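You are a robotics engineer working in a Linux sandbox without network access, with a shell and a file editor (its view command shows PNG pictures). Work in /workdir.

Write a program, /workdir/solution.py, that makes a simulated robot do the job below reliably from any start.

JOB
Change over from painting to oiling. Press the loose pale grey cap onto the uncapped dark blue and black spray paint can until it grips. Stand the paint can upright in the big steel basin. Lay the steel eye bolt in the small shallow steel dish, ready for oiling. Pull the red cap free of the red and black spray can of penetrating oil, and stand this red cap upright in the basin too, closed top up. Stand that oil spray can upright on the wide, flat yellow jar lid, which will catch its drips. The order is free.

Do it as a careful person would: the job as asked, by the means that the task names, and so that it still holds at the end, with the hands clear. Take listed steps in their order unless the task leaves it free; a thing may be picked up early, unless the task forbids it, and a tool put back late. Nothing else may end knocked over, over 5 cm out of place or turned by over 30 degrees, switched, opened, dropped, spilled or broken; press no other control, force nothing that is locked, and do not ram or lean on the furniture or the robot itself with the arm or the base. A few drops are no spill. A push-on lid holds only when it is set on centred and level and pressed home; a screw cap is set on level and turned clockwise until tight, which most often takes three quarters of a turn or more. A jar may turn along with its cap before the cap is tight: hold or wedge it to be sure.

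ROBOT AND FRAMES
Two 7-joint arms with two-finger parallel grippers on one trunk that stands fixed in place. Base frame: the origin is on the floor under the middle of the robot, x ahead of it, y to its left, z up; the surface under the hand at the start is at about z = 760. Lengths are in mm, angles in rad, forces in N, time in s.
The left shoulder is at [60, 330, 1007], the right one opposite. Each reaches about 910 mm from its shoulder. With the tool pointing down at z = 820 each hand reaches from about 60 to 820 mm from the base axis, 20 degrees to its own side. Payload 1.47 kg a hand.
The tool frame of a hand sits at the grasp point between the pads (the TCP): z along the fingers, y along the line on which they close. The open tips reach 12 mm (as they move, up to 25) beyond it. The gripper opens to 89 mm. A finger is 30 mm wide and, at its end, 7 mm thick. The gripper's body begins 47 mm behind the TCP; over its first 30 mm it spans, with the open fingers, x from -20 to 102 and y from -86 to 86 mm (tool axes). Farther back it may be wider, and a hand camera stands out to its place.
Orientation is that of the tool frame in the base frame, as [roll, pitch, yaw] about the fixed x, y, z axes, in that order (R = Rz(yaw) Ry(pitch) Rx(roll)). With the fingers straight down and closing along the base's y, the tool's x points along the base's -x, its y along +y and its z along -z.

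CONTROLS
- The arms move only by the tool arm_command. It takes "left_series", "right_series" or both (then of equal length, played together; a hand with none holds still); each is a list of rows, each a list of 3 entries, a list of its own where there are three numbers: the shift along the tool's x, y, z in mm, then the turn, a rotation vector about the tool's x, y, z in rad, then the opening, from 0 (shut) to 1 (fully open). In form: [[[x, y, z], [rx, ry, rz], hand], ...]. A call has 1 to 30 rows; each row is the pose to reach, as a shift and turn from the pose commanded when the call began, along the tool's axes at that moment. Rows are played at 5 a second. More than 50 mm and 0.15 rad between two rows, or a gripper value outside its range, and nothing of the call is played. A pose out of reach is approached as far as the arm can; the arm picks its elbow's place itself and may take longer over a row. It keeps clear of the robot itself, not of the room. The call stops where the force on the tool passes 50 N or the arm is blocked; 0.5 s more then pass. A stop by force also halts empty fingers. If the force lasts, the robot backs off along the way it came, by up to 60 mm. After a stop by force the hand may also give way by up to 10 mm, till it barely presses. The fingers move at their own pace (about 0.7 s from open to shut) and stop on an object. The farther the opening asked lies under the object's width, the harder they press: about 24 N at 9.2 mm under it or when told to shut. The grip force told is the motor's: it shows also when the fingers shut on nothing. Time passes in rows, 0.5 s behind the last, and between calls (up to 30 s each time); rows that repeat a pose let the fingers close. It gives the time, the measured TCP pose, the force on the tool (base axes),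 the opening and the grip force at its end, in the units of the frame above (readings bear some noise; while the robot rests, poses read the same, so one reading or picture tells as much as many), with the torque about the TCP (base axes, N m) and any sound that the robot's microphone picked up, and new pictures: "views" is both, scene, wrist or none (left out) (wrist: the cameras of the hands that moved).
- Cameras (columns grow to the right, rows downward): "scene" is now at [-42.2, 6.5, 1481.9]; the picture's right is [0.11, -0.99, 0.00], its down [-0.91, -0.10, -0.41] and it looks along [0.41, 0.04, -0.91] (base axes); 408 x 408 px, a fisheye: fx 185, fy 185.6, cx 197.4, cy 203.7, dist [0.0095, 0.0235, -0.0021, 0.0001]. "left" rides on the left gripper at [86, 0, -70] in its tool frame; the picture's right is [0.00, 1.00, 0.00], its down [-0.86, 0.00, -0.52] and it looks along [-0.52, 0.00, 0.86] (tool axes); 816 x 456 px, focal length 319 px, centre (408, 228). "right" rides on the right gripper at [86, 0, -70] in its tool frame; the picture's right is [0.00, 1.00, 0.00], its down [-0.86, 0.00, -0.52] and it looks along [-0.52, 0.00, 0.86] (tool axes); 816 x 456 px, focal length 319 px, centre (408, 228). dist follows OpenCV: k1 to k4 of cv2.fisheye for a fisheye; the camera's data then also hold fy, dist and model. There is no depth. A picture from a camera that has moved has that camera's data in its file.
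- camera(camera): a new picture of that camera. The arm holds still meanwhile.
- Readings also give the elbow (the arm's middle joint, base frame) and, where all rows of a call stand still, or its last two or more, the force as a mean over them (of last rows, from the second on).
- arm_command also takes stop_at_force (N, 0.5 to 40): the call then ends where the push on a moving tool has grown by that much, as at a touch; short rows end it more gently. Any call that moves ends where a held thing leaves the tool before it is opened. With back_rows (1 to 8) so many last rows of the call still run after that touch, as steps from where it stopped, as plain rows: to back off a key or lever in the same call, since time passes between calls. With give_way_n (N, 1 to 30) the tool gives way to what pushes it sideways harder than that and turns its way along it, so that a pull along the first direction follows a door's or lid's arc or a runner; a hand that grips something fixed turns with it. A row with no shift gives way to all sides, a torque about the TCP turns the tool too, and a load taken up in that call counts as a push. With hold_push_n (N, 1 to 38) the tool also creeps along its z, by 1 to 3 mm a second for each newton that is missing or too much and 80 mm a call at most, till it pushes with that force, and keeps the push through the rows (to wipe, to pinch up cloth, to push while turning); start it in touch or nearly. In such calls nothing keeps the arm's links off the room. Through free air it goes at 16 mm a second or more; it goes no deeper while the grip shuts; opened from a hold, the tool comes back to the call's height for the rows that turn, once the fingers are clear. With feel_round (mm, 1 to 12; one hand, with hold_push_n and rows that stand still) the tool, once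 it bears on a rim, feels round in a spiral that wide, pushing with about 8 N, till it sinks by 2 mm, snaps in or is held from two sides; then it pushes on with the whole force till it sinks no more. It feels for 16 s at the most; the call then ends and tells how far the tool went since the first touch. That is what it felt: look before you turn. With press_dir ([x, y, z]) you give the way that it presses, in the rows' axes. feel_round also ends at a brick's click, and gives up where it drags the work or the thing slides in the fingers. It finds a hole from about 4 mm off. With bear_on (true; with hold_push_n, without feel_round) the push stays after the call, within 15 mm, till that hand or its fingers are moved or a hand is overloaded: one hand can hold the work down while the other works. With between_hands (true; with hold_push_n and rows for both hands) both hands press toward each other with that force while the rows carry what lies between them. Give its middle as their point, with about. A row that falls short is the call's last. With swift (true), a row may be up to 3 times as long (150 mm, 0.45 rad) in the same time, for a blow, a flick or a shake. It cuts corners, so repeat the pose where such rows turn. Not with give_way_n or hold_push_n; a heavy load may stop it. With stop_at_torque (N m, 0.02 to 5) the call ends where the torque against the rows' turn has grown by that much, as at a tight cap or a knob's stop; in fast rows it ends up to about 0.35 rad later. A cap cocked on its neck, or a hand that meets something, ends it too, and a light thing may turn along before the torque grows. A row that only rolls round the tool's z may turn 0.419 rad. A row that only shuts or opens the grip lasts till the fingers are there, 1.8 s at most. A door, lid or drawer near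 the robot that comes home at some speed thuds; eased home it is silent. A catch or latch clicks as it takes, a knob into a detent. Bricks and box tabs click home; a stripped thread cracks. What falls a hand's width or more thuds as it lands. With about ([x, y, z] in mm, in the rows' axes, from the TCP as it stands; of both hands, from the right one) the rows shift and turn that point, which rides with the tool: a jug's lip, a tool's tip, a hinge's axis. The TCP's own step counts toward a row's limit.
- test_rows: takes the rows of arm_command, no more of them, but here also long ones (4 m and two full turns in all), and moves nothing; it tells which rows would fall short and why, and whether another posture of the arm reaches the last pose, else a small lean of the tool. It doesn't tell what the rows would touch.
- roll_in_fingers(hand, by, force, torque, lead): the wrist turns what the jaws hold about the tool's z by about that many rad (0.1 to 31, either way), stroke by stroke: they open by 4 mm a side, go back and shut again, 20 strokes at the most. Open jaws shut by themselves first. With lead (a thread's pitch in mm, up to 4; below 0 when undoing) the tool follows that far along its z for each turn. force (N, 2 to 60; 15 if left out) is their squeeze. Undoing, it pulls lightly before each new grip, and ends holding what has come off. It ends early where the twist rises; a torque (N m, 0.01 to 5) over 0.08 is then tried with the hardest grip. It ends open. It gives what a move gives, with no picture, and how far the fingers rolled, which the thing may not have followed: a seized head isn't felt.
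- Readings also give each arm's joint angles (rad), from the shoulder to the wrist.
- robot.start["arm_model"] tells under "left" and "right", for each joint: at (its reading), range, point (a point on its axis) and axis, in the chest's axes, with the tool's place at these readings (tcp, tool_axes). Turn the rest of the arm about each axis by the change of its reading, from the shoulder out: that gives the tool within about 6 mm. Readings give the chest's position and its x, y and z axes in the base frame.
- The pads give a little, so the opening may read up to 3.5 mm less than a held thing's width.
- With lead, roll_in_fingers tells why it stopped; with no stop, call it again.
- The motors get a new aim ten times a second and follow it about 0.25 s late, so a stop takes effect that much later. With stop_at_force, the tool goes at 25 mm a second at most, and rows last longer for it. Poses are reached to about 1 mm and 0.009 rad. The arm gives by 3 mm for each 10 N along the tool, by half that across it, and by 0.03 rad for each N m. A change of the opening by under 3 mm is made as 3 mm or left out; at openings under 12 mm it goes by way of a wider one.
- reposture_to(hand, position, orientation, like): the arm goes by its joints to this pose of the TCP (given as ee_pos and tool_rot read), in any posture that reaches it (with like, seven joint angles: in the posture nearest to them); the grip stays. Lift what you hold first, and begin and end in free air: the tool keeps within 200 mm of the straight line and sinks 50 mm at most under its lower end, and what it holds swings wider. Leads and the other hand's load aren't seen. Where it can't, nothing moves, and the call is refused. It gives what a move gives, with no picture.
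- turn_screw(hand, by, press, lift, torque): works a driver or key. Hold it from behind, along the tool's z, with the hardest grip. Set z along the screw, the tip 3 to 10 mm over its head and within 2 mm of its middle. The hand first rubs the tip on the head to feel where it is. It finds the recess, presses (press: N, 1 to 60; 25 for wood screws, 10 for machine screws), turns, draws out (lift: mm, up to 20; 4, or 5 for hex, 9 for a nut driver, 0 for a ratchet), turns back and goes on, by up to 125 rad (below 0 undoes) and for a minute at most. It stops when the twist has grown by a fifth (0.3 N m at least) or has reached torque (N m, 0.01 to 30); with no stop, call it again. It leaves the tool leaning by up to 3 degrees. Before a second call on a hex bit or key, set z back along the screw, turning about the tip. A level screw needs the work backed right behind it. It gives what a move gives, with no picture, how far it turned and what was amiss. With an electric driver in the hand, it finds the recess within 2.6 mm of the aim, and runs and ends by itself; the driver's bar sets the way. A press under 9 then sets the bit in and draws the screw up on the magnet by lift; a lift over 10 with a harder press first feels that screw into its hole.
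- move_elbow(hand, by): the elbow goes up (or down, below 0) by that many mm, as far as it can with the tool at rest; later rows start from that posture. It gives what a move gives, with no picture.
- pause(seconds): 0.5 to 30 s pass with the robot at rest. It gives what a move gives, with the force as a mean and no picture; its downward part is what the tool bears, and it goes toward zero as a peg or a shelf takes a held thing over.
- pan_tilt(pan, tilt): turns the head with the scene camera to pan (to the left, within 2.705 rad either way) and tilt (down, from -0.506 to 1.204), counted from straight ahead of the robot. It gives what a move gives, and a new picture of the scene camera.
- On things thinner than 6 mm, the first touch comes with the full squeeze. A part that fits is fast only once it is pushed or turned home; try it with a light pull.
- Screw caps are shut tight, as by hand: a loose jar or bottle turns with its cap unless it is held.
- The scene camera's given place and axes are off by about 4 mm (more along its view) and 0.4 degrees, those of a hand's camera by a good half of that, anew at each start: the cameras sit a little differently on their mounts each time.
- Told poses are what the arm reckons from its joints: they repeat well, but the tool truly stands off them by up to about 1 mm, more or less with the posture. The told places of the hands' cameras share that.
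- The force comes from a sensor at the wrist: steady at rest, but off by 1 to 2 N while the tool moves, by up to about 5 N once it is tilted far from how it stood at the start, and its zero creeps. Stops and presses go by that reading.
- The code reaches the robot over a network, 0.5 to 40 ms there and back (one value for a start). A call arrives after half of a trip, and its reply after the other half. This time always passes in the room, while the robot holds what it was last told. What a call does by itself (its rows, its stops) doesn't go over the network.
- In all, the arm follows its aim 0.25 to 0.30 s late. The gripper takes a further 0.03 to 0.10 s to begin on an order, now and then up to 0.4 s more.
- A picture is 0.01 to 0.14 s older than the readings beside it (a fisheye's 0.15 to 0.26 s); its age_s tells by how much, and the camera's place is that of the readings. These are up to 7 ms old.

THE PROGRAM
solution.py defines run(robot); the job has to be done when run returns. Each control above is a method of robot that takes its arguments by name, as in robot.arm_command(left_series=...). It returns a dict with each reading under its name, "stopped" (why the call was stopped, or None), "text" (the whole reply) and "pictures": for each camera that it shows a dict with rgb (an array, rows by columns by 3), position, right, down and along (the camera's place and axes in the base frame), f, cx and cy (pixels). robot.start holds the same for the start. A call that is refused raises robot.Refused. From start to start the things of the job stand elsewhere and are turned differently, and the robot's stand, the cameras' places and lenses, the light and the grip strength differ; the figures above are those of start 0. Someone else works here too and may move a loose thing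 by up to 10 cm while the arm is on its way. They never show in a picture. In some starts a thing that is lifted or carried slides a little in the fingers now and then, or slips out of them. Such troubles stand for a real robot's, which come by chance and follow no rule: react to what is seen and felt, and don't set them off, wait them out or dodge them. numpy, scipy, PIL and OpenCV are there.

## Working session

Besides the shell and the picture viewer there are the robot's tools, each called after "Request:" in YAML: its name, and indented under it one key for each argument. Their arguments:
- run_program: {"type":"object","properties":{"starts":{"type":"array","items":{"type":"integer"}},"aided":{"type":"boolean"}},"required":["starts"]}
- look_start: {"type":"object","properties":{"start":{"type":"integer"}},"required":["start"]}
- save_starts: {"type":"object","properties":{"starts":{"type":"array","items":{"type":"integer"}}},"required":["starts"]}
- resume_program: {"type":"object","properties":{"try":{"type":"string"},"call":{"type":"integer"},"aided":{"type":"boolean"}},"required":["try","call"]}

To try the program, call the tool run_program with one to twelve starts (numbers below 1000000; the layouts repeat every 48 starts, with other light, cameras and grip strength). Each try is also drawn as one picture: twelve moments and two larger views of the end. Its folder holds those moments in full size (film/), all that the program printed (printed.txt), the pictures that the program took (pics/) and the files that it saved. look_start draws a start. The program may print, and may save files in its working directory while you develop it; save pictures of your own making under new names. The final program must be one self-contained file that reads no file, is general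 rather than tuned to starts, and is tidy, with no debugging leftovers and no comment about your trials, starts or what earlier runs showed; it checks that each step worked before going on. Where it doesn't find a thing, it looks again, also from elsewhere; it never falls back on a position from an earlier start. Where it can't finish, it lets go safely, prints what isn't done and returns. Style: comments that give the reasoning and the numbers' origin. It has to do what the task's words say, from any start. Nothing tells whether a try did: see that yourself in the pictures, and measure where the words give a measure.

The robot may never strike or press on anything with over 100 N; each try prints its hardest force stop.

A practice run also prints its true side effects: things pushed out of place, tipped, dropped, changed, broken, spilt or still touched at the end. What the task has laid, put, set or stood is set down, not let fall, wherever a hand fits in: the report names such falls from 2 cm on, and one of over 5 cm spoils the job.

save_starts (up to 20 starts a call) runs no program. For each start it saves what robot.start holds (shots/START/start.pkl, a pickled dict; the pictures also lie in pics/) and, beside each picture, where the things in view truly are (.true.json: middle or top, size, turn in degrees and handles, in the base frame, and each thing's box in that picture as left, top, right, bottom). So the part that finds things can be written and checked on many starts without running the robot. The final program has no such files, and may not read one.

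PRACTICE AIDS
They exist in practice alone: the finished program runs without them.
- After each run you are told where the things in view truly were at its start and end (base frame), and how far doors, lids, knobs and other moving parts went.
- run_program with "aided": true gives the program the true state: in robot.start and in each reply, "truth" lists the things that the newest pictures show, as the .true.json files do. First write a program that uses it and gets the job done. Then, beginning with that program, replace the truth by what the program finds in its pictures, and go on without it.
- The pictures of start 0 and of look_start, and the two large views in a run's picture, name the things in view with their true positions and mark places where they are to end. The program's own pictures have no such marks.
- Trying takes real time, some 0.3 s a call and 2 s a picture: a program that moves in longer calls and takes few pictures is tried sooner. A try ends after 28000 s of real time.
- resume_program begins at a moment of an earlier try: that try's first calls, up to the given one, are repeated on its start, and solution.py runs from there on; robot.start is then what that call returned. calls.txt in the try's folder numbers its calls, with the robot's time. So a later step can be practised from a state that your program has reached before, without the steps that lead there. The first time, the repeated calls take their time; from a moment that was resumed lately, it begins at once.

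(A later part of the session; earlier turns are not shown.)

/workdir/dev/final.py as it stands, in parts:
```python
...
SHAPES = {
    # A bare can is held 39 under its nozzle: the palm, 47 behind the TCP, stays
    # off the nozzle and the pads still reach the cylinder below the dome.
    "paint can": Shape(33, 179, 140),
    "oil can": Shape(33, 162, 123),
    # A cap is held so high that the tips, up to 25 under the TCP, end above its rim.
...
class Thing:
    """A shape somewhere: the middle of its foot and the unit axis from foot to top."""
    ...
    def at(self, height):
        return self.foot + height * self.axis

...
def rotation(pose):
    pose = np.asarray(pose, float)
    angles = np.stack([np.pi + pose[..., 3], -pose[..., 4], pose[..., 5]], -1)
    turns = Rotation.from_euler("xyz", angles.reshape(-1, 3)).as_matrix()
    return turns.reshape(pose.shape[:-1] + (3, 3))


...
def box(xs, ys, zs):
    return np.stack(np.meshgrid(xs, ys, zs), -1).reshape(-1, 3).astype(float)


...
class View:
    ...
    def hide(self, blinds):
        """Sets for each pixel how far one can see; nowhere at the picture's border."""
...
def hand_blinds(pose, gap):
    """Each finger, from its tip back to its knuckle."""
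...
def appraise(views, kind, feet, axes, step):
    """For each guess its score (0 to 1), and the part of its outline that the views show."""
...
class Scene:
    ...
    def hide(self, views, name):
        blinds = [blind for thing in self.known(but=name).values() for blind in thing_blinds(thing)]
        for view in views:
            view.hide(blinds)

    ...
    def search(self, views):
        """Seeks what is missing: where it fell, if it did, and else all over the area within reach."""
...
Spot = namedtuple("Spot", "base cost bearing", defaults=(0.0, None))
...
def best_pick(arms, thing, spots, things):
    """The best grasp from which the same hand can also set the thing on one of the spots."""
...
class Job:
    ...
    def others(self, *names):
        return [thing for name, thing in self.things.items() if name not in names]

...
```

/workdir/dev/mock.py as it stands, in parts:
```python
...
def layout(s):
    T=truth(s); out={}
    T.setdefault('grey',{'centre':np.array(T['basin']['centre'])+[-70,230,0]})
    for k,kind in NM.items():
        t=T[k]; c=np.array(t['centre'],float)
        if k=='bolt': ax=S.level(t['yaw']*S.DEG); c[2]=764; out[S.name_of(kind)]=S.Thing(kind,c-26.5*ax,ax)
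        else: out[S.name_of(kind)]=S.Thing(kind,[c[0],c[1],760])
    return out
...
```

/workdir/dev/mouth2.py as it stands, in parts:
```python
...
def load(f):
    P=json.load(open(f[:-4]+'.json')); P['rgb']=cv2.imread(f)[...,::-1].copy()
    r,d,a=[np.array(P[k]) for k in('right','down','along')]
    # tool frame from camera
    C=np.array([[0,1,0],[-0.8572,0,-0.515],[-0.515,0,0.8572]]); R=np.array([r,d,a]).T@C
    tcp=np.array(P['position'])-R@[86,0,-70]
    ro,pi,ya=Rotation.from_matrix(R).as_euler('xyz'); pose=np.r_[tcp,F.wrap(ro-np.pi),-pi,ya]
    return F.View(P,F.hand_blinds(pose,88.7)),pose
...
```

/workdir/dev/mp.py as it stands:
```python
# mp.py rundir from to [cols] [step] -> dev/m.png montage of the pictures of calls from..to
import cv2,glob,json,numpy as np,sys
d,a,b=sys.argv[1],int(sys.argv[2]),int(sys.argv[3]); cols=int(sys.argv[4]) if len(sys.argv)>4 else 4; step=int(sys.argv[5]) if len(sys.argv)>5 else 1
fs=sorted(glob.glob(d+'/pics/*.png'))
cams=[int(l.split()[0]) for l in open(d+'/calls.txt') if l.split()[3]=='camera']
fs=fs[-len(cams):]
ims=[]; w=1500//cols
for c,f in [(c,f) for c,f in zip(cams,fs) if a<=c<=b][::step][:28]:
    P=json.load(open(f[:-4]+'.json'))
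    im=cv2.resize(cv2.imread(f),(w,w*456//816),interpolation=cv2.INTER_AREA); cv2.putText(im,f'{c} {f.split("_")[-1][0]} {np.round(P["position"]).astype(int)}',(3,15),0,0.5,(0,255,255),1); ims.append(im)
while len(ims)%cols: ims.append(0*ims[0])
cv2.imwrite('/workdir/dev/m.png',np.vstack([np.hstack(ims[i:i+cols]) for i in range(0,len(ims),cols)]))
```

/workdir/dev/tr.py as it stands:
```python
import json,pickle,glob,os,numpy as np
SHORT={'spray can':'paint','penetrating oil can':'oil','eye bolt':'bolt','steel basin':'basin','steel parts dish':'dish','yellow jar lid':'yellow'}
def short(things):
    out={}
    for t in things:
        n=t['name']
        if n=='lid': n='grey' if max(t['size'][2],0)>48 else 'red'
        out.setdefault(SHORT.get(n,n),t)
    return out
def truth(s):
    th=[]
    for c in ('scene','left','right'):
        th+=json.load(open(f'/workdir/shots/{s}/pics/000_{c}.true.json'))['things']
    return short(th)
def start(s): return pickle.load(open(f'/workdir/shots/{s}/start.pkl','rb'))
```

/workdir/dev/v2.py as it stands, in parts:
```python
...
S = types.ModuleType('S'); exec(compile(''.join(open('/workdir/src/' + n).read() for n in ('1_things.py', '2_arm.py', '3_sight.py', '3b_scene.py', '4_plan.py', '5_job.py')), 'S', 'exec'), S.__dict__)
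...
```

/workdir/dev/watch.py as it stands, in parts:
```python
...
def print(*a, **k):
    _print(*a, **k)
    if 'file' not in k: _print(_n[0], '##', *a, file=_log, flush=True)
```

```bash
cd /workdir && python dev/mp.py runs/048_start1063 38 70 4 1; for r in 022_start16 024_start29 025_start31 038_start46 042_start208; do echo == $r; grep -c "the oil can slipped" runs/$r/printed.txt; grep -A6 -m1 "the oil can slipped" runs/$r/printed.txt | cut -c1-150; done
```

```text
== 022_start16
2
  the oil can slipped from the fingers
Next: stand the oil can on the yellow lid
  the oil can slipped from the fingers
Next: stand the oil can on the yellow lid
Next: set the grey cap on the paint can
Next: stand the paint can in the basin
  the capped paint can slipped from the fingers
== 024_start29
1
  the oil can slipped from the fingers
Next: stand the oil can on the yellow lid
  the oil can has moved
Next: stand the oil can on the yellow lid
Next: set the grey cap on the paint can
Next: stand the paint can in the basin
Next: lay the eye bolt in the dish
== 025_start31
49
  the oil can slipped from the fingers
Next: stand the oil can on the yellow lid
  the oil can slipped from the fingers
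Next: stand the oil can on the yellow lid
  the oil can slipped from the fingers
Next: stand the oil can on the yellow lid
  the oil can slipped from the fingers
== 038_start46
1
  the oil can slipped from the fingers
Next: stand the oil can on the yellow lid
Next: set the grey cap on the paint can
Next: stand the paint can in the basin
  the capped paint can slipped from the fingers
Next: press the grey cap home
Next: stand the paint can in the basin
== 042_start208
1
  the oil can slipped from the fingers
Next: stand the oil can on the yellow lid
Next: set the grey cap on the paint can
Next: stand the paint can in the basin
Next: lay the eye bolt in the dish
The job is done.
```

View /workdir/dev/m.png

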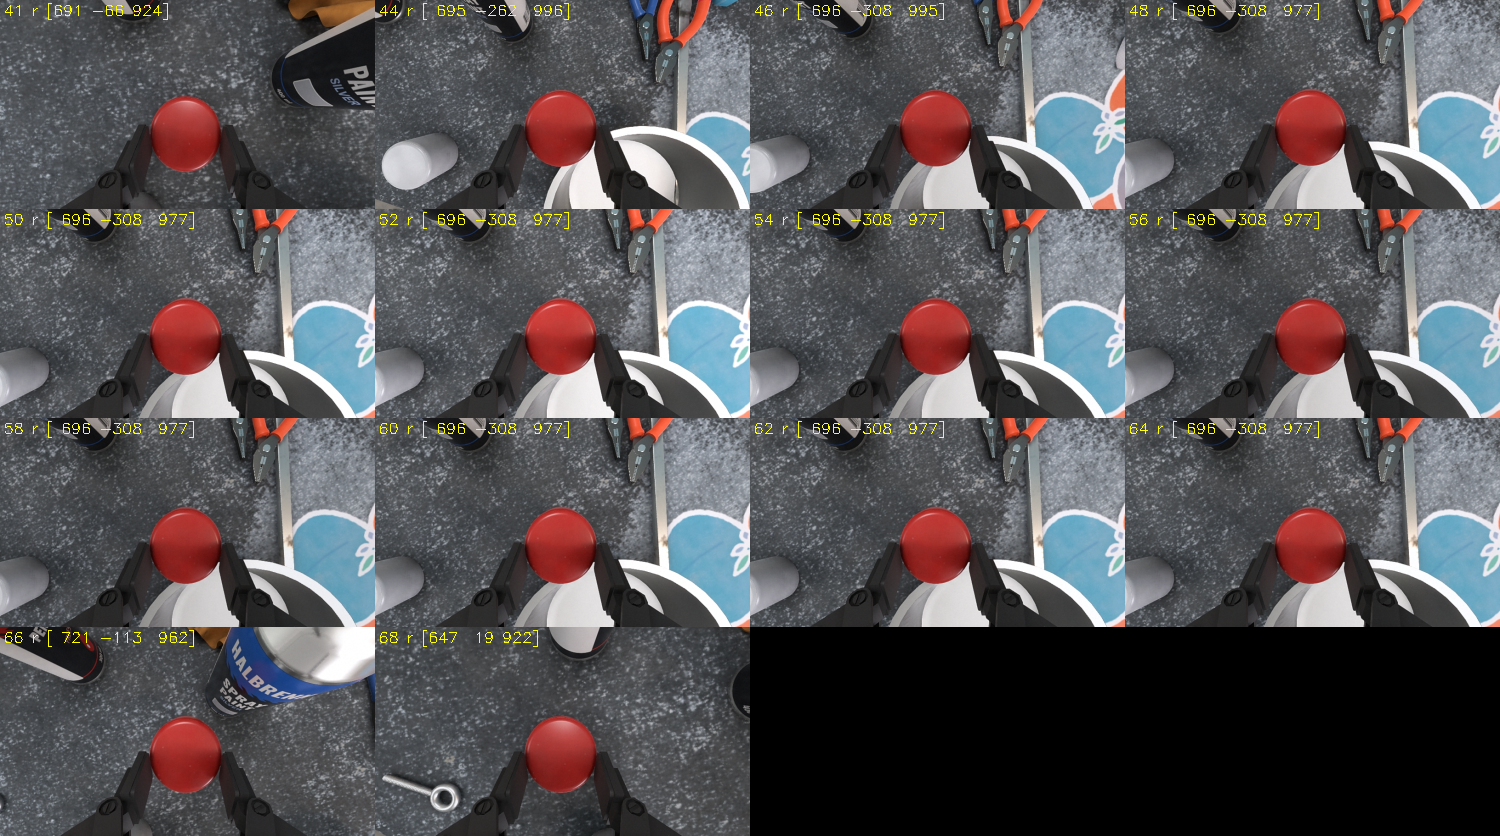

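```bash
cd /workdir && cat dev/build.sh && cp solution.py dev/final.py && cat > dev/slide.py <<'EOF'
import sys,glob,numpy as np
sys.path.insert(0,'/workdir/dev')
from mouth2 import *
def fit(v,pose,kind,pitches=(0,),dxs=(0,)):
    sh=F.SHAPES[kind]; R=F.rotation(pose); y=R[:,1]; fw=np.cross(F.UP,y)
    g=F.box(np.arange(-8,46,1.),dxs,pitches)
    ax=Rotation.from_rotvec(g[:,2:]*F.DEG*y).apply(F.UP)
    feet=pose[:3]+g[:,1:2]*fw-ax*(sh.grip+g[:,:1])
    s,c=F.appraise([v],kind,feet,ax,2.0)
    i=np.argmax(s); z=np.flatnonzero((abs(g)<1e-6).all(1))[0]
    return s[i],c[i],g[i],s[z]
def pics(d):
    fs=sorted(glob.glob(d+'/pics/*.png'))
    cams=[int(l.split()[0]) for l in open(d+'/calls.txt') if l.split()[3]=='camera']
    return list(zip(cams,fs[-len(cams):]))
if __name__=='__main__':
    d=sys.argv[1]
    for c,f in pics(d):
        if not int(sys.argv[2])<=c<=int(sys.argv[3]): continue
        v,pose=load(f)
        v.blinds=F.hand_blinds(pose,65); v.hide([])
        best=max(((fit(v,pose,k),k) for k in('red cap','grey cap','oil can','capped paint can','capped oil can')),key=lambda x:x[0][0])
        (s,cv,g,s0),k=best
        if s<0.25: continue
        s2,cv2_,g2,_=fit(v,pose,k,np.arange(-30,31,5),np.arange(-8,9,2))
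        print(c,k,f'lean {pose[4]/F.DEG:.0f} z {pose[2]-760:.0f} | s {s:.2f} cov {cv:.2f} slide {g[0]:.0f} s0 {s0:.2f} | s {s2:.2f} {g2}')
EOF
python dev/slide.py runs/048_start1063 0 400
```

```text
cd /workdir && cat src/1_things.py src/2_arm.py src/3_sight.py src/3b_scene.py src/4_plan.py src/5_job.py > dev/final.py
if [ "$1" = final ]; then cp dev/final.py solution.py; else cat dev/final.py dev/log.py dev/watch.py $1 > solution.py; fi
python -m pyflakes solution.py 2>/dev/null | head; python -c "import ast;ast.parse(open('/workdir/solution.py').read())"
41 red cap lean 30 z 60 | s 0.30 cov 1.00 slide 45 s0 0.14 | s 0.99 [40.  6.  5.]
106 capped oil can lean 10 z 89 | s 0.41 cov 1.00 slide 45 s0 0.10 | s 0.74 [45.  8. -5.]
109 red cap lean 10 z 30 | s 0.85 cov 0.97 slide 0 s0 0.85 | s 0.90 [ 2. -2.  0.]
113 red cap lean 9 z 59 | s 0.65 cov 0.90 slide 27 s0 0.11 | s 1.00 [39. -6. -5.]
115 red cap lean 10 z 134 | s 0.62 cov 0.90 slide 27 s0 0.14 | s 0.96 [ 41.  -4. -10.]
117 red cap lean 10 z 109 | s 0.70 cov 0.90 slide 27 s0 0.15 | s 0.99 [ 45.   0. -20.]
121 red cap lean 10 z 67 | s 0.91 cov 0.90 slide 26 s0 0.21 | s 1.07 [ 45.   0. -20.]
124 red cap lean 10 z 109 | s 0.70 cov 0.90 slide 27 s0 0.16 | s 0.98 [ 45.   0. -20.]
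128 red cap lean 10 z 67 | s 0.94 cov 0.90 slide 26 s0 0.22 | s 1.08 [ 45.   0. -20.]
131 red cap lean 10 z 108 | s 0.67 cov 0.90 slide 27 s0 0.13 | s 1.01 [ 45.   0. -20.]
135 red cap lean 10 z 62 | s 0.91 cov 0.90 slide 27 s0 0.21 | s 1.09 [ 45.   0. -20.]
138 red cap lean 10 z 133 | s 0.54 cov 0.90 slide 27 s0 0.06 | s 0.90 [ 45.   0. -20.]
140 red cap lean 10 z 57 | s 0.54 cov 0.90 slide 26 s0 0.08 | s 0.92 [35. -4. -5.]
142 red cap lean 10 z 84 | s 0.34 cov 0.87 slide 13 s0 0.14 | s 0.85 [ 44.  -8. -15.]
147 red cap lean 10 z 56 | s 0.46 cov 0.90 slide 22 s0 0.17 | s 0.96 [33. -8. -5.]
156 capped oil can lean 10 z 88 | s 0.45 cov 1.00 slide 45 s0 0.12 | s 0.76 [45.  8. -5.]
159 red cap lean 10 z 30 | s 1.03 cov 0.97 slide 0 s0 1.03 | s 1.03 [0. 0. 0.]
163 red cap lean 9 z 59 | s 0.67 cov 0.97 slide 1 s0 0.63 | s 0.77 [ 7. -6. -5.]
165 red cap lean 10 z 135 | s 0.66 cov 0.97 slide 1 s0 0.61 | s 0.80 [ 6. -4. -5.]
167 red cap lean 10 z 109 | s 0.58 cov 0.97 slide 0 s0 0.58 | s 0.79 [ 6. -6. -5.]
172 red cap lean 9 z 35 | s 0.88 cov 0.97 slide 0 s0 0.88 | s 0.89 [ 2. -2.  0.]
175 capped oil can lean 10 z 129 | s 0.43 cov 1.00 slide 45 s0 0.11 | s 0.53 [45.  8.  5.]
186 grey cap lean 20 z 124 | s 0.55 cov 0.88 slide 25 s0 0.20 | s 0.80 [33. -2. -5.]
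253 oil can lean 20 z 124 | s 0.41 cov 0.96 slide 11 s0 0.35 | s 0.50 [ 23.  -8. -10.]
257 grey cap lean 20 z 168 | s 0.61 cov 0.88 slide 27 s0 0.15 | s 0.85 [ 38.  -4. -10.]
259 grey cap lean 20 z 168 | s 0.61 cov 0.88 slide 26 s0 0.22 | s 0.87 [35. -4. -5.]
264 capped paint can lean 20 z 140 | s 0.69 cov 0.94 slide 28 s0 0.43 | s 0.87 [ 36.  -2. -10.]
279 grey cap lean 19 z 31 | s 0.89 cov 0.88 slide -1 s0 0.88 | s 0.94 [ 2. -2.  0.]
284 grey cap lean 19 z 224 | s 0.63 cov 0.88 slide 0 s0 0.63 | s 0.66 [ 3. -2.  0.]
286 grey cap lean 19 z 238 | s 0.61 cov 0.88 slide -1 s0 0.60 | s 0.61 [ 1. -2.  0.]
288 grey cap lean 19 z 238 | s 0.68 cov 0.88 slide -1 s0 0.67 | s 0.68 [-1.  0.  0.]
304 grey cap lean 19 z 179 | s 0.78 cov 0.88 slide 2 s0 0.77 | s 0.78 [2. 0. 0.]
309 grey cap lean 19 z 284 | s 0.72 cov 0.88 slide 2 s0 0.71 | s 0.74 [ -3.  -8. -15.]
312 grey cap lean 19 z 282 | s 0.61 cov 0.88 slide 2 s0 0.59 | s 0.70 [13.  4. 25.]
317 grey cap lean 19 z 183 | s 0.67 cov 0.88 slide 1 s0 0.67 | s 0.68 [ 12.  -6. -30.]
```

```bash
cd /workdir && sed -n 183,198p runs/048_start1063/calls.txt | tr '\n' ';'; echo; python dev/mp.py runs/048_start1063 184 200 3 1; cat dev/log.py; cat dev/watch.py; cat shots/7/pics/*scene.true.json | python -c "
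import json,sys
for t in json.load(sys.stdin):
    if any(k in t['name'] for k in('can','lid','basin','bolt','dish')): print(t['name'],t.get('centre'))"
```

```text
183 246.7 s arm_command;184 247.5 s arm_command;185 250.3 s arm_command;186 250.3 s camera;187 251.8 s arm_command;188 252.8 s arm_command;189 257.3 s arm_command;190 258.5 s arm_command;191 259.8 s arm_command;192 260.6 s arm_command;193 263.1 s pause;194 264.2 s arm_command;195 265.1 s arm_command;196 265.2 s camera;197 268.5 s arm_command;198 268.5 s camera;
import re as _re, sys as _sys
np.set_printoptions(precision=1, suppress=True, linewidth=200)
_log = open('log.txt', 'w'); _call = Arm.call; _n = [0]
def _logged(self, control, **a):
    r = _call(self, control, **a); _n[0] += 1
    f = _sys._getframe(1); chain = []
    while f and len(chain) < 5: chain.append(f.f_code.co_name); f = f.f_back
    rows = a.get(self.side + '_series', [])
    heard = _re.findall(r'heard: [a-z, ]*', r.get('text', ''))
    m = self.measured()
    print(_n[0], f"t{self.readings['time_s']}", self.side[0], control[:6], len(rows), '<'.join(c for c in chain if c not in ('play',)), m[:3], (m[3:] / DEG).round(), 'F', self.read('contact_force'), 'gap', self.gap, self.read('grip_force'),
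          self.load.kind if self.load else '-', heard or '', (r['stopped'] or '')[:130], file=_log, flush=True)
    return r
Arm.call = _logged




import pickle as _pickle, time as _time
_TN = {'spray can': 'paint can', 'penetrating oil can': 'oil can', 'eye bolt': 'eye bolt', 'steel basin': 'basin', 'steel parts dish': 'dish', 'yellow jar lid': 'yellow lid'}
def _true(truth):
    out = {}
    for t in truth or []:
        n = _TN.get(t['name'])
        if t['name'] == 'lid': n = 'grey cap' if abs(min(t['size']) - 51) < 2.5 else 'red cap'
        if n: out[n] = t
    return out
_look, _settle, _find = Scene.look, settle, Scene.find
_k = [0]; _notes = []
def _centre(t):
    n = name_of(t.kind)
    return t.at(26.5 if n == 'eye bolt' else SHAPES[n].length / 2)
def _wlook(self, arm):
    t0 = _time.process_time(); _k[0] += 1; _notes.clear()
    before = {n: (t.kind, t.foot.copy(), t.axis.copy()) for n, t in self.things.items()}; lost0 = set(self.lost)
    loads0 = {a.side: a.load and (a.load.kind, a.load.foot.copy(), a.load.axis.copy()) for a in self.arms}
    view = _look(self, arm); R = arm.readings; T = _true(R.get('truth'))
    P = dict(R['pictures'][arm.side]); P.pop('rgb')
    _pickle.dump({'cam': P, 'side': arm.side, 'truth': T, 'mount': self.mount[arm.side], 'before': before, 'lost0': lost0, 'loads0': loads0,
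                  'poses': {a.side: a.measured() for a in self.arms}, 'gaps': {a.side: a.gap for a in self.arms},
                  'joints': {a.side: a.read('joint angles') for a in self.arms},
                  'loads': {a.side: a.load and (a.load.kind, a.load.foot, a.load.axis) for a in self.arms},
                  'things': {n: (t.kind, t.foot, t.axis) for n, t in self.things.items()}}, open(f'v{_k[0]:03d}.pkl', 'wb'))
    cv2.imwrite(f'v{_k[0]:03d}.png', R['pictures'][arm.side]['rgb'][..., ::-1])
    errs = [f"{n}:{np.linalg.norm(_centre(t) - T[n]['centre']):.0f}" for n, t in self.things.items() if n in T and n in self.seen]
    if arm.load and name_of(arm.load.kind) in T:
        l = arm.load.out_of_tool(arm.measured()); errs.append(f"LOAD {(_centre(l) - T[name_of(l.kind)]['centre']) @ rotation(arm.measured())} tilt {np.degrees(np.arccos(min(1, l.axis[2]))):.1f}")
    print(f'{_n[0]} V{_k[0]:03d} cpu{_time.process_time() - t0:.1f}', ' '.join(_notes), '| ERR', ' '.join(errs), '| LOST' if self.lost else '', *self.lost, file=_log, flush=True)
    return view
def _wfollow(self, view, name, _f=Scene.follow):
    self.hide([view], name); s = _settle(view, self.things[name]); r = _f(self, view, name)
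    if s.cover > 0.2: _notes.append(f'{name[:5]}={s.score:.2f}/{s.cover:.1f}')
    return r
def _wfind(self, views, name, around, radius, *a):
    t0 = _time.process_time(); r = _find(self, views, name, around, radius, *a)
    if radius > 200 or r.score > FOUND: print(f'{_n[0]}   FIND', name, radius, len(views), r.thing and (r.thing.kind, r.thing.foot, r.thing.axis), f'{r.score:.2f} cpu{_time.process_time() - t0:.1f}', file=_log, flush=True)
    return r
Scene.look, Scene.follow, Scene.find = _wlook, _wfollow, _wfind
_print = print
def print(*a, **k):
    _print(*a, **k)
    if 'file' not in k: _print(_n[0], '##', *a, file=_log, flush=True)Traceback (most recent call last):
  File "<string>", line 4, in <module>
    if any(k in t['name'] for k in('can','lid','basin','bolt','dish')): print(t['name'],t.get('centre'))
       ~~~^^^^^^^^^^^^^^^^^^^^^^^^^^^^^^^^^^^^^^^^^^^^^^^^^^^^^^^^^^^^
  File "<string>", line 4, in <genexpr>
    if any(k in t['name'] for k in('can','lid','basin','bolt','dish')): print(t['name'],t.get('centre'))
                ~^^^^^^^^
TypeError: string indices must be integers, not 'str'
```

View /workdir/dev/m.png

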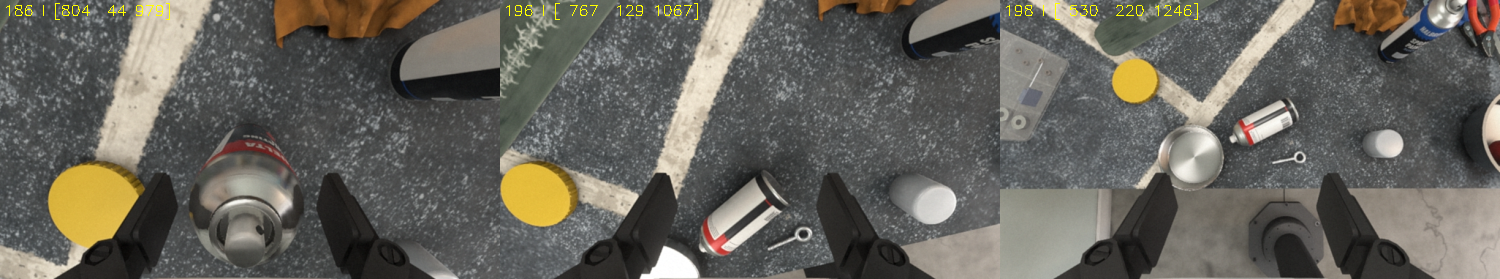

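```bash
cd /workdir && for f in $(grep -l "can slipped" runs/0{3,4}*/log.txt 2>/dev/null); do echo "== $f"; grep -B6 "can slipped" $f | grep -v "^--" | grep "weigh\|carry\|##\|take" | cut -c1-270 | head -8; done 2>/dev/null | head -90
```

```text
== runs/038_start102/log.txt
23 t46.8 l arm_co 1 set_opening<grip<take<transfer [748.2 119.4 919.1] [  0.  20. -15.] F [-0.5  0.3  0.8] gap 66.0 27.9 -  
24 t47.8 l arm_co 2 move<take<transfer<make_room_for_uncapping [747.3 119.4 947.1] [  0.  20. -15.] F [-0.1  0.2 -3. ] gap 66.0 28.2 capped oil can  
25 t51.3 l arm_co 15 carry<bring<set_down<transfer [708.  161.5 947.8] [  0.  20. -15.] F [0.2 0.6 0.2] gap 66.5 0.2 capped oil can  stopped in row 6 (left hand): the force on the tool changed by as much as was asked; the commanded pose now lies on the row's line
26 t52.4 l arm_co 5 feel<weigh<carry<bring [708.2 161.6 948.1] [  0.  20. -15.] F [-0.1  0.8  0.6] gap 66.0 27.7 capped oil can  stopped in row 3 (left hand): the force on the tool changed by as much as was asked; the commanded pose now lies on the row's line
27 t53.4 l arm_co 1 set_opening<release<weigh<carry [708.2 161.5 948.1] [  0.  20. -15.] F [-0.1  0.2  0.1] gap 88.8 0.1 -  
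28 t54.7 l arm_co 3 move<release<weigh<carry [ 676.5  170.1 1037.9] [  0.  20. -15.] F [-0.2  0.4  0. ] gap 88.8 0.0 -  
28 ##   the capped oil can slipped from the fingers
== runs/038_start46/log.txt
53 t97.5 l arm_co 1 move<approach<grip<take [631.9 104.8 931.4] [ -0.  20. -15.] F [0.5 0.4 0.3] gap 88.3 0.0 -  
54 t100.2 l arm_co 11 feel<approach<grip<take [649.2 100.3 883.2] [ -0.  20. -15.] F [0.3 0.2 0.4] gap 88.3 0.2 -  
56 t101.6 l arm_co 1 set_opening<grip<take<transfer [649.2 100.7 883.2] [ -0.  20. -15.] F [0.6 1.2 0.6] gap 65.9 28.0 -  
57 t102.6 l arm_co 2 move<take<transfer<stand_on_lid [649.9 100.8 915.6] [  0.  20. -15.] F [0.3 0.2 1.6] gap 54.1 0.0 oil can  
57 ##   the oil can slipped from the fingers
121 t195.6 r arm_co 1 set_opening<grip<take<transfer [532.5  -2.2 938.4] [ 0. 20. 30.] F [-0.6 -0.8  0.1] gap 64.8 28.0 -  
122 t196.6 r arm_co 2 move<take<transfer<stand_in_basin [532.2  -0.6 968.7] [ 0. 20. 30.] F [-1.3  0.9  1.1] gap 64.8 13.5 capped paint can  
123 t197.6 r arm_co 5 feel<weigh<take<transfer [532.3  -0.8 968.8] [ 0. 20. 30.] F [-1.2  0.7 -1. ] gap 64.8 27.7 capped paint can  stopped in row 3 (right hand): the force on the tool changed by as much as was asked; the commanded pose now lies on the row's lin
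== runs/042_start201/log.txt
108 t171.2 r arm_co 1 set_opening<grip<take<transfer [ 621.4 -112.8  938.7] [-0. 20. 15.] F [-0.1  0.8  1.1] gap 65.5 27.5 -  
109 t172.1 r arm_co 2 move<take<transfer<stand_in_basin [ 622.7 -113.3  968.6] [-0. 20. 15.] F [ 0.9 -0.8  1.5] gap 64.7 17.0 capped paint can  
110 t173.3 r arm_co 5 feel<weigh<take<transfer [ 621.8 -113.3  968.6] [-0. 20. 15.] F [ 0.5 -0.3 -0.8] gap 64.7 27.6 capped paint can  stopped in row 3 (right hand): the force on the tool changed by as much as was asked; the commanded pose now lies on the row's lin
111 t174.2 r arm_co 1 set_opening<release<weigh<take [ 621.9 -113.2  968.7] [-0. 19. 15.] F [0.3 0.2 0.5] gap 88.9 0.1 -  
112 t175.4 r arm_co 3 move<release<weigh<take [ 591.3 -121.1 1058.5] [-0. 19. 15.] F [0.3 0.  0.3] gap 88.9 0.1 -  
112 ##   the capped paint can slipped from the fingers
== runs/042_start207/log.txt
109 t171.1 r arm_co 1 set_opening<grip<take<transfer [739.7 -82.7 938.6] [ 0. 20. 15.] F [-0.5 -0.2  0.1] gap 65.6 26.5 -  
110 t172.4 r arm_co 2 move<take<transfer<stand_in_basin [741.4 -82.9 969.6] [ 0. 20. 15.] F [ 0.5 -1.   3.2] gap 64.8 27.6 capped paint can  
111 t173.7 r arm_co 5 feel<weigh<take<transfer [741.2 -83.  969.6] [ 0. 20. 15.] F [ 0.1 -0.4  0.4] gap 64.8 27.0 capped paint can  stopped in row 4 (right hand): the force on the tool changed by as much as was asked; the commanded pose now lies on the row's lin
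112 t174.7 r arm_co 1 set_opening<release<weigh<take [740.  -82.3 969.2] [ 0. 19. 15.] F [-0.1  0.  -0.1] gap 88.7 0.0 -  
113 t176.1 r arm_co 3 move<release<weigh<take [ 709.3  -91.5 1059.4] [ 0. 20. 15.] F [-0.1  0.2  0. ] gap 88.7 0.0 -  
113 ##   the capped paint can slipped from the fingers
== runs/042_start208/log.txt
57 t95.3 l arm_co 1 move<approach<grip<take [669.   40.6 931.6] [ -0.  20. -30.] F [0.4 0.1 0.2] gap 88.8 0.0 -  
58 t98.0 l arm_co 11 feel<approach<grip<take [684.5  31.9 883.6] [ -0.  20. -30.] F [0.2 0.4 0.5] gap 88.8 0.1 -  
60 t99.2 l arm_co 1 set_opening<grip<take<transfer [684.4  32.1 883.8] [ -0.  20. -30.] F [-0.1  0.7  0.6] gap 66.0 27.9 -  
61 t100.9 l arm_co 2 move<take<transfer<put_in_middle [685.2  32.4 915.4] [  0.  20. -30.] F [0.3 0.5 0.5] gap 54.0 0.7 oil can  stopped in row 2 (left hand): the held thing left the tool; the commanded pose is now the measured one
61 ##   the oil can slipped from the fingers
== runs/042_start210/log.txt
131 t204.2 r arm_co 1 set_opening<grip<take<transfer [662.   56.  938.8] [-0. 20. 30.] F [-0.4 -0.4  1.6] gap 64.8 21.9 -  
132 t205.2 r arm_co 2 move<take<transfer<stand_in_basin [661.8  56.7 968.7] [-0. 20. 30.] F [ 0.  -0.5 -1.2] gap 65.6 0.2 capped paint can  
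133 t206.2 r arm_co 5 feel<weigh<take<transfer [662.5  55.8 969.7] [ 0. 20. 30.] F [ 0.2  0.6 -1.6] gap 64.8 21.9 capped paint can  stopped in row 3 (right hand): the force on the tool changed by as much as was asked; the commanded pose now lies on the row's lin
134 t207.2 r arm_co 1 set_opening<release<weigh<take [662.5  55.9 969.9] [ 0. 20. 30.] F [-0.3  0.5 -0.3] gap 88.8 0.1 -  
135 t208.4 r arm_co 3 move<release<weigh<take [ 634.1   39.5 1059.1] [-0. 20. 30.] F [-0.5 -0.1  0.8] gap 88.8 0.0 -  
135 ##   the capped paint can slipped from the fingers
```

```bash
cd /workdir && python - <<'EOF'
import glob,re,collections
out=collections.defaultdict(list)
for f in sorted(glob.glob('runs/0[2-4]*/log.txt')):
    kind=None; prev=0
    for l in open(f):
        m=re.search(r'gap [\d.]+ [\d.-]+ ([a-z ]+?) (\[|stopped| |$)',l)
        if m: kind=m[1].strip()
        m=re.search(r'LOAD \[([^\]]*)\]',l)
        if m:
            v=[float(x) for x in m[1].split()]; d=(v[0]**2+v[2]**2)**.5
            out[kind,f].append(d)
res=collections.defaultdict(list)
for (k,f),v in out.items(): res[k].append(round(max(v)))
for k,v in res.items(): print(k,len(v),sorted(v)[::-1][:16])
EOF
cat > dev/boltgroups.py <<'EOF'
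from mock import *
from collections import Counter
C=Counter()
for s in range(48):
    class R:
        start=globals()['start'](s)
        class Refused(Exception): pass
    j=S.Job(R); j.things.update(layout(s))
    lid=j.things['yellow lid']; j.things['oil can']=S.Thing('oil can',lid.at(16)); b=j.things['basin']; j.things['paint can']=S.Thing('capped paint can',b.at(5)); del j.things['grey cap']
    t=j.things['eye bolt']; p=S.best_pick(j.arms,t,[S.Spot(j.things['dish'].at(14))],j.others('eye bolt'))
    key=None if p.arm is None else tuple(np.round(p.grasp(t)[3:5]/S.DEG))
    C[key]+=1
    if key is None or key[0]: print(s,key,t.foot.round())
print(C)
EOF
cd dev && cat v2.py | head -20 && python boltgroups.py; grep -l "set_opening<grip.*\[ *-\?8\. " ../runs/*/log.txt | head
```

```text
red cap 47 [5, 4, 2, 2, 2, 2, 2, 2, 2, 2, 2, 2, 2, 2, 2, 2]
oil can 46 [12, 8, 8, 5, 4, 4, 4, 3, 3, 3, 3, 3, 3, 3, 3, 3]
eye bolt 49 [7, 4, 4, 4, 4, 4, 4, 4, 4, 4, 4, 4, 4, 3, 3, 3]
grey cap 51 [10, 6, 3, 3, 3, 2, 2, 2, 2, 2, 2, 2, 2, 2, 2, 2]
paint can 3 [3, 3, 3]
capped paint can 47 [2, 2, 2, 2, 2, 2, 2, 2, 2, 2, 2, 1, 1, 1, 1, 1]
capped oil can 13 [2, 2, 2, 1, 1, 1, 1, 1, 1, 1, 1, 1, 1]
import sys, glob, pickle, time, types, numpy as np, cv2
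np.set_printoptions(precision=2, suppress=True, linewidth=170)
S = types.ModuleType('S'); exec(compile(''.join(open('/workdir/src/' + n).read() for n in ('1_things.py', '2_arm.py', '3_sight.py', '3b_scene.py', '4_plan.py', '5_job.py')), 'S', 'exec'), S.__dict__)
def frame(f):
    d = pickle.load(open(f, 'rb')); P = dict(d['cam']); P['rgb'] = cv2.imread(f[:-4] + '.png')[..., ::-1].copy()
    side = d['side']; d['pic'] = P; d['pose'] = d['poses'][side]; d['gap'] = d['gaps'][side]
    d['T'] = {n: S.Thing(*t) for n, t in d['things'].items()}
    l = d['loads'][side]; d['load'] = l and S.Thing(*l).out_of_tool(d['pose'])
    v = S.View(P, S.hand_blinds(d['pose'], d['gap'])); v.place = v.place + d['mount'] @ v.axes; v.hide([]); d['view'] = v
    return d
def true_thing(d, kind):
    n = S.name_of(kind); t = d['truth'][n]; c = np.array(t['centre'], float)
    if n == 'eye bolt': ax = S.level(t['yaw'] * S.DEG); return S.Thing(n, c - 26.5 * ax, ax)
    return S.Thing(kind, c - S.UP * S.SHAPES[n].length / 2)
def draw(view, im, th, col=(0, 255, 0), n=60):
    parts = [('eye', th.foot, S.UP), ('shank', th.foot, th.axis)] if th.kind == 'eye bolt' else [(th.kind, th.foot, th.axis)]
    for k, foot, ax in parts:
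        L = S.LOOKS[k]; a, b = S.square_to(ax)
        for r, h, sl in L.rings:
            t = np.linspace(0, 6.283, n)[:, None]; p, z = view.project(foot + h * ax + r * (np.cos(t) * a + np.sin(t) * b) - view.place)
Counter({(np.float64(0.0), np.float64(0.0)): 47, (np.float64(0.0), np.float64(12.0)): 1})
```

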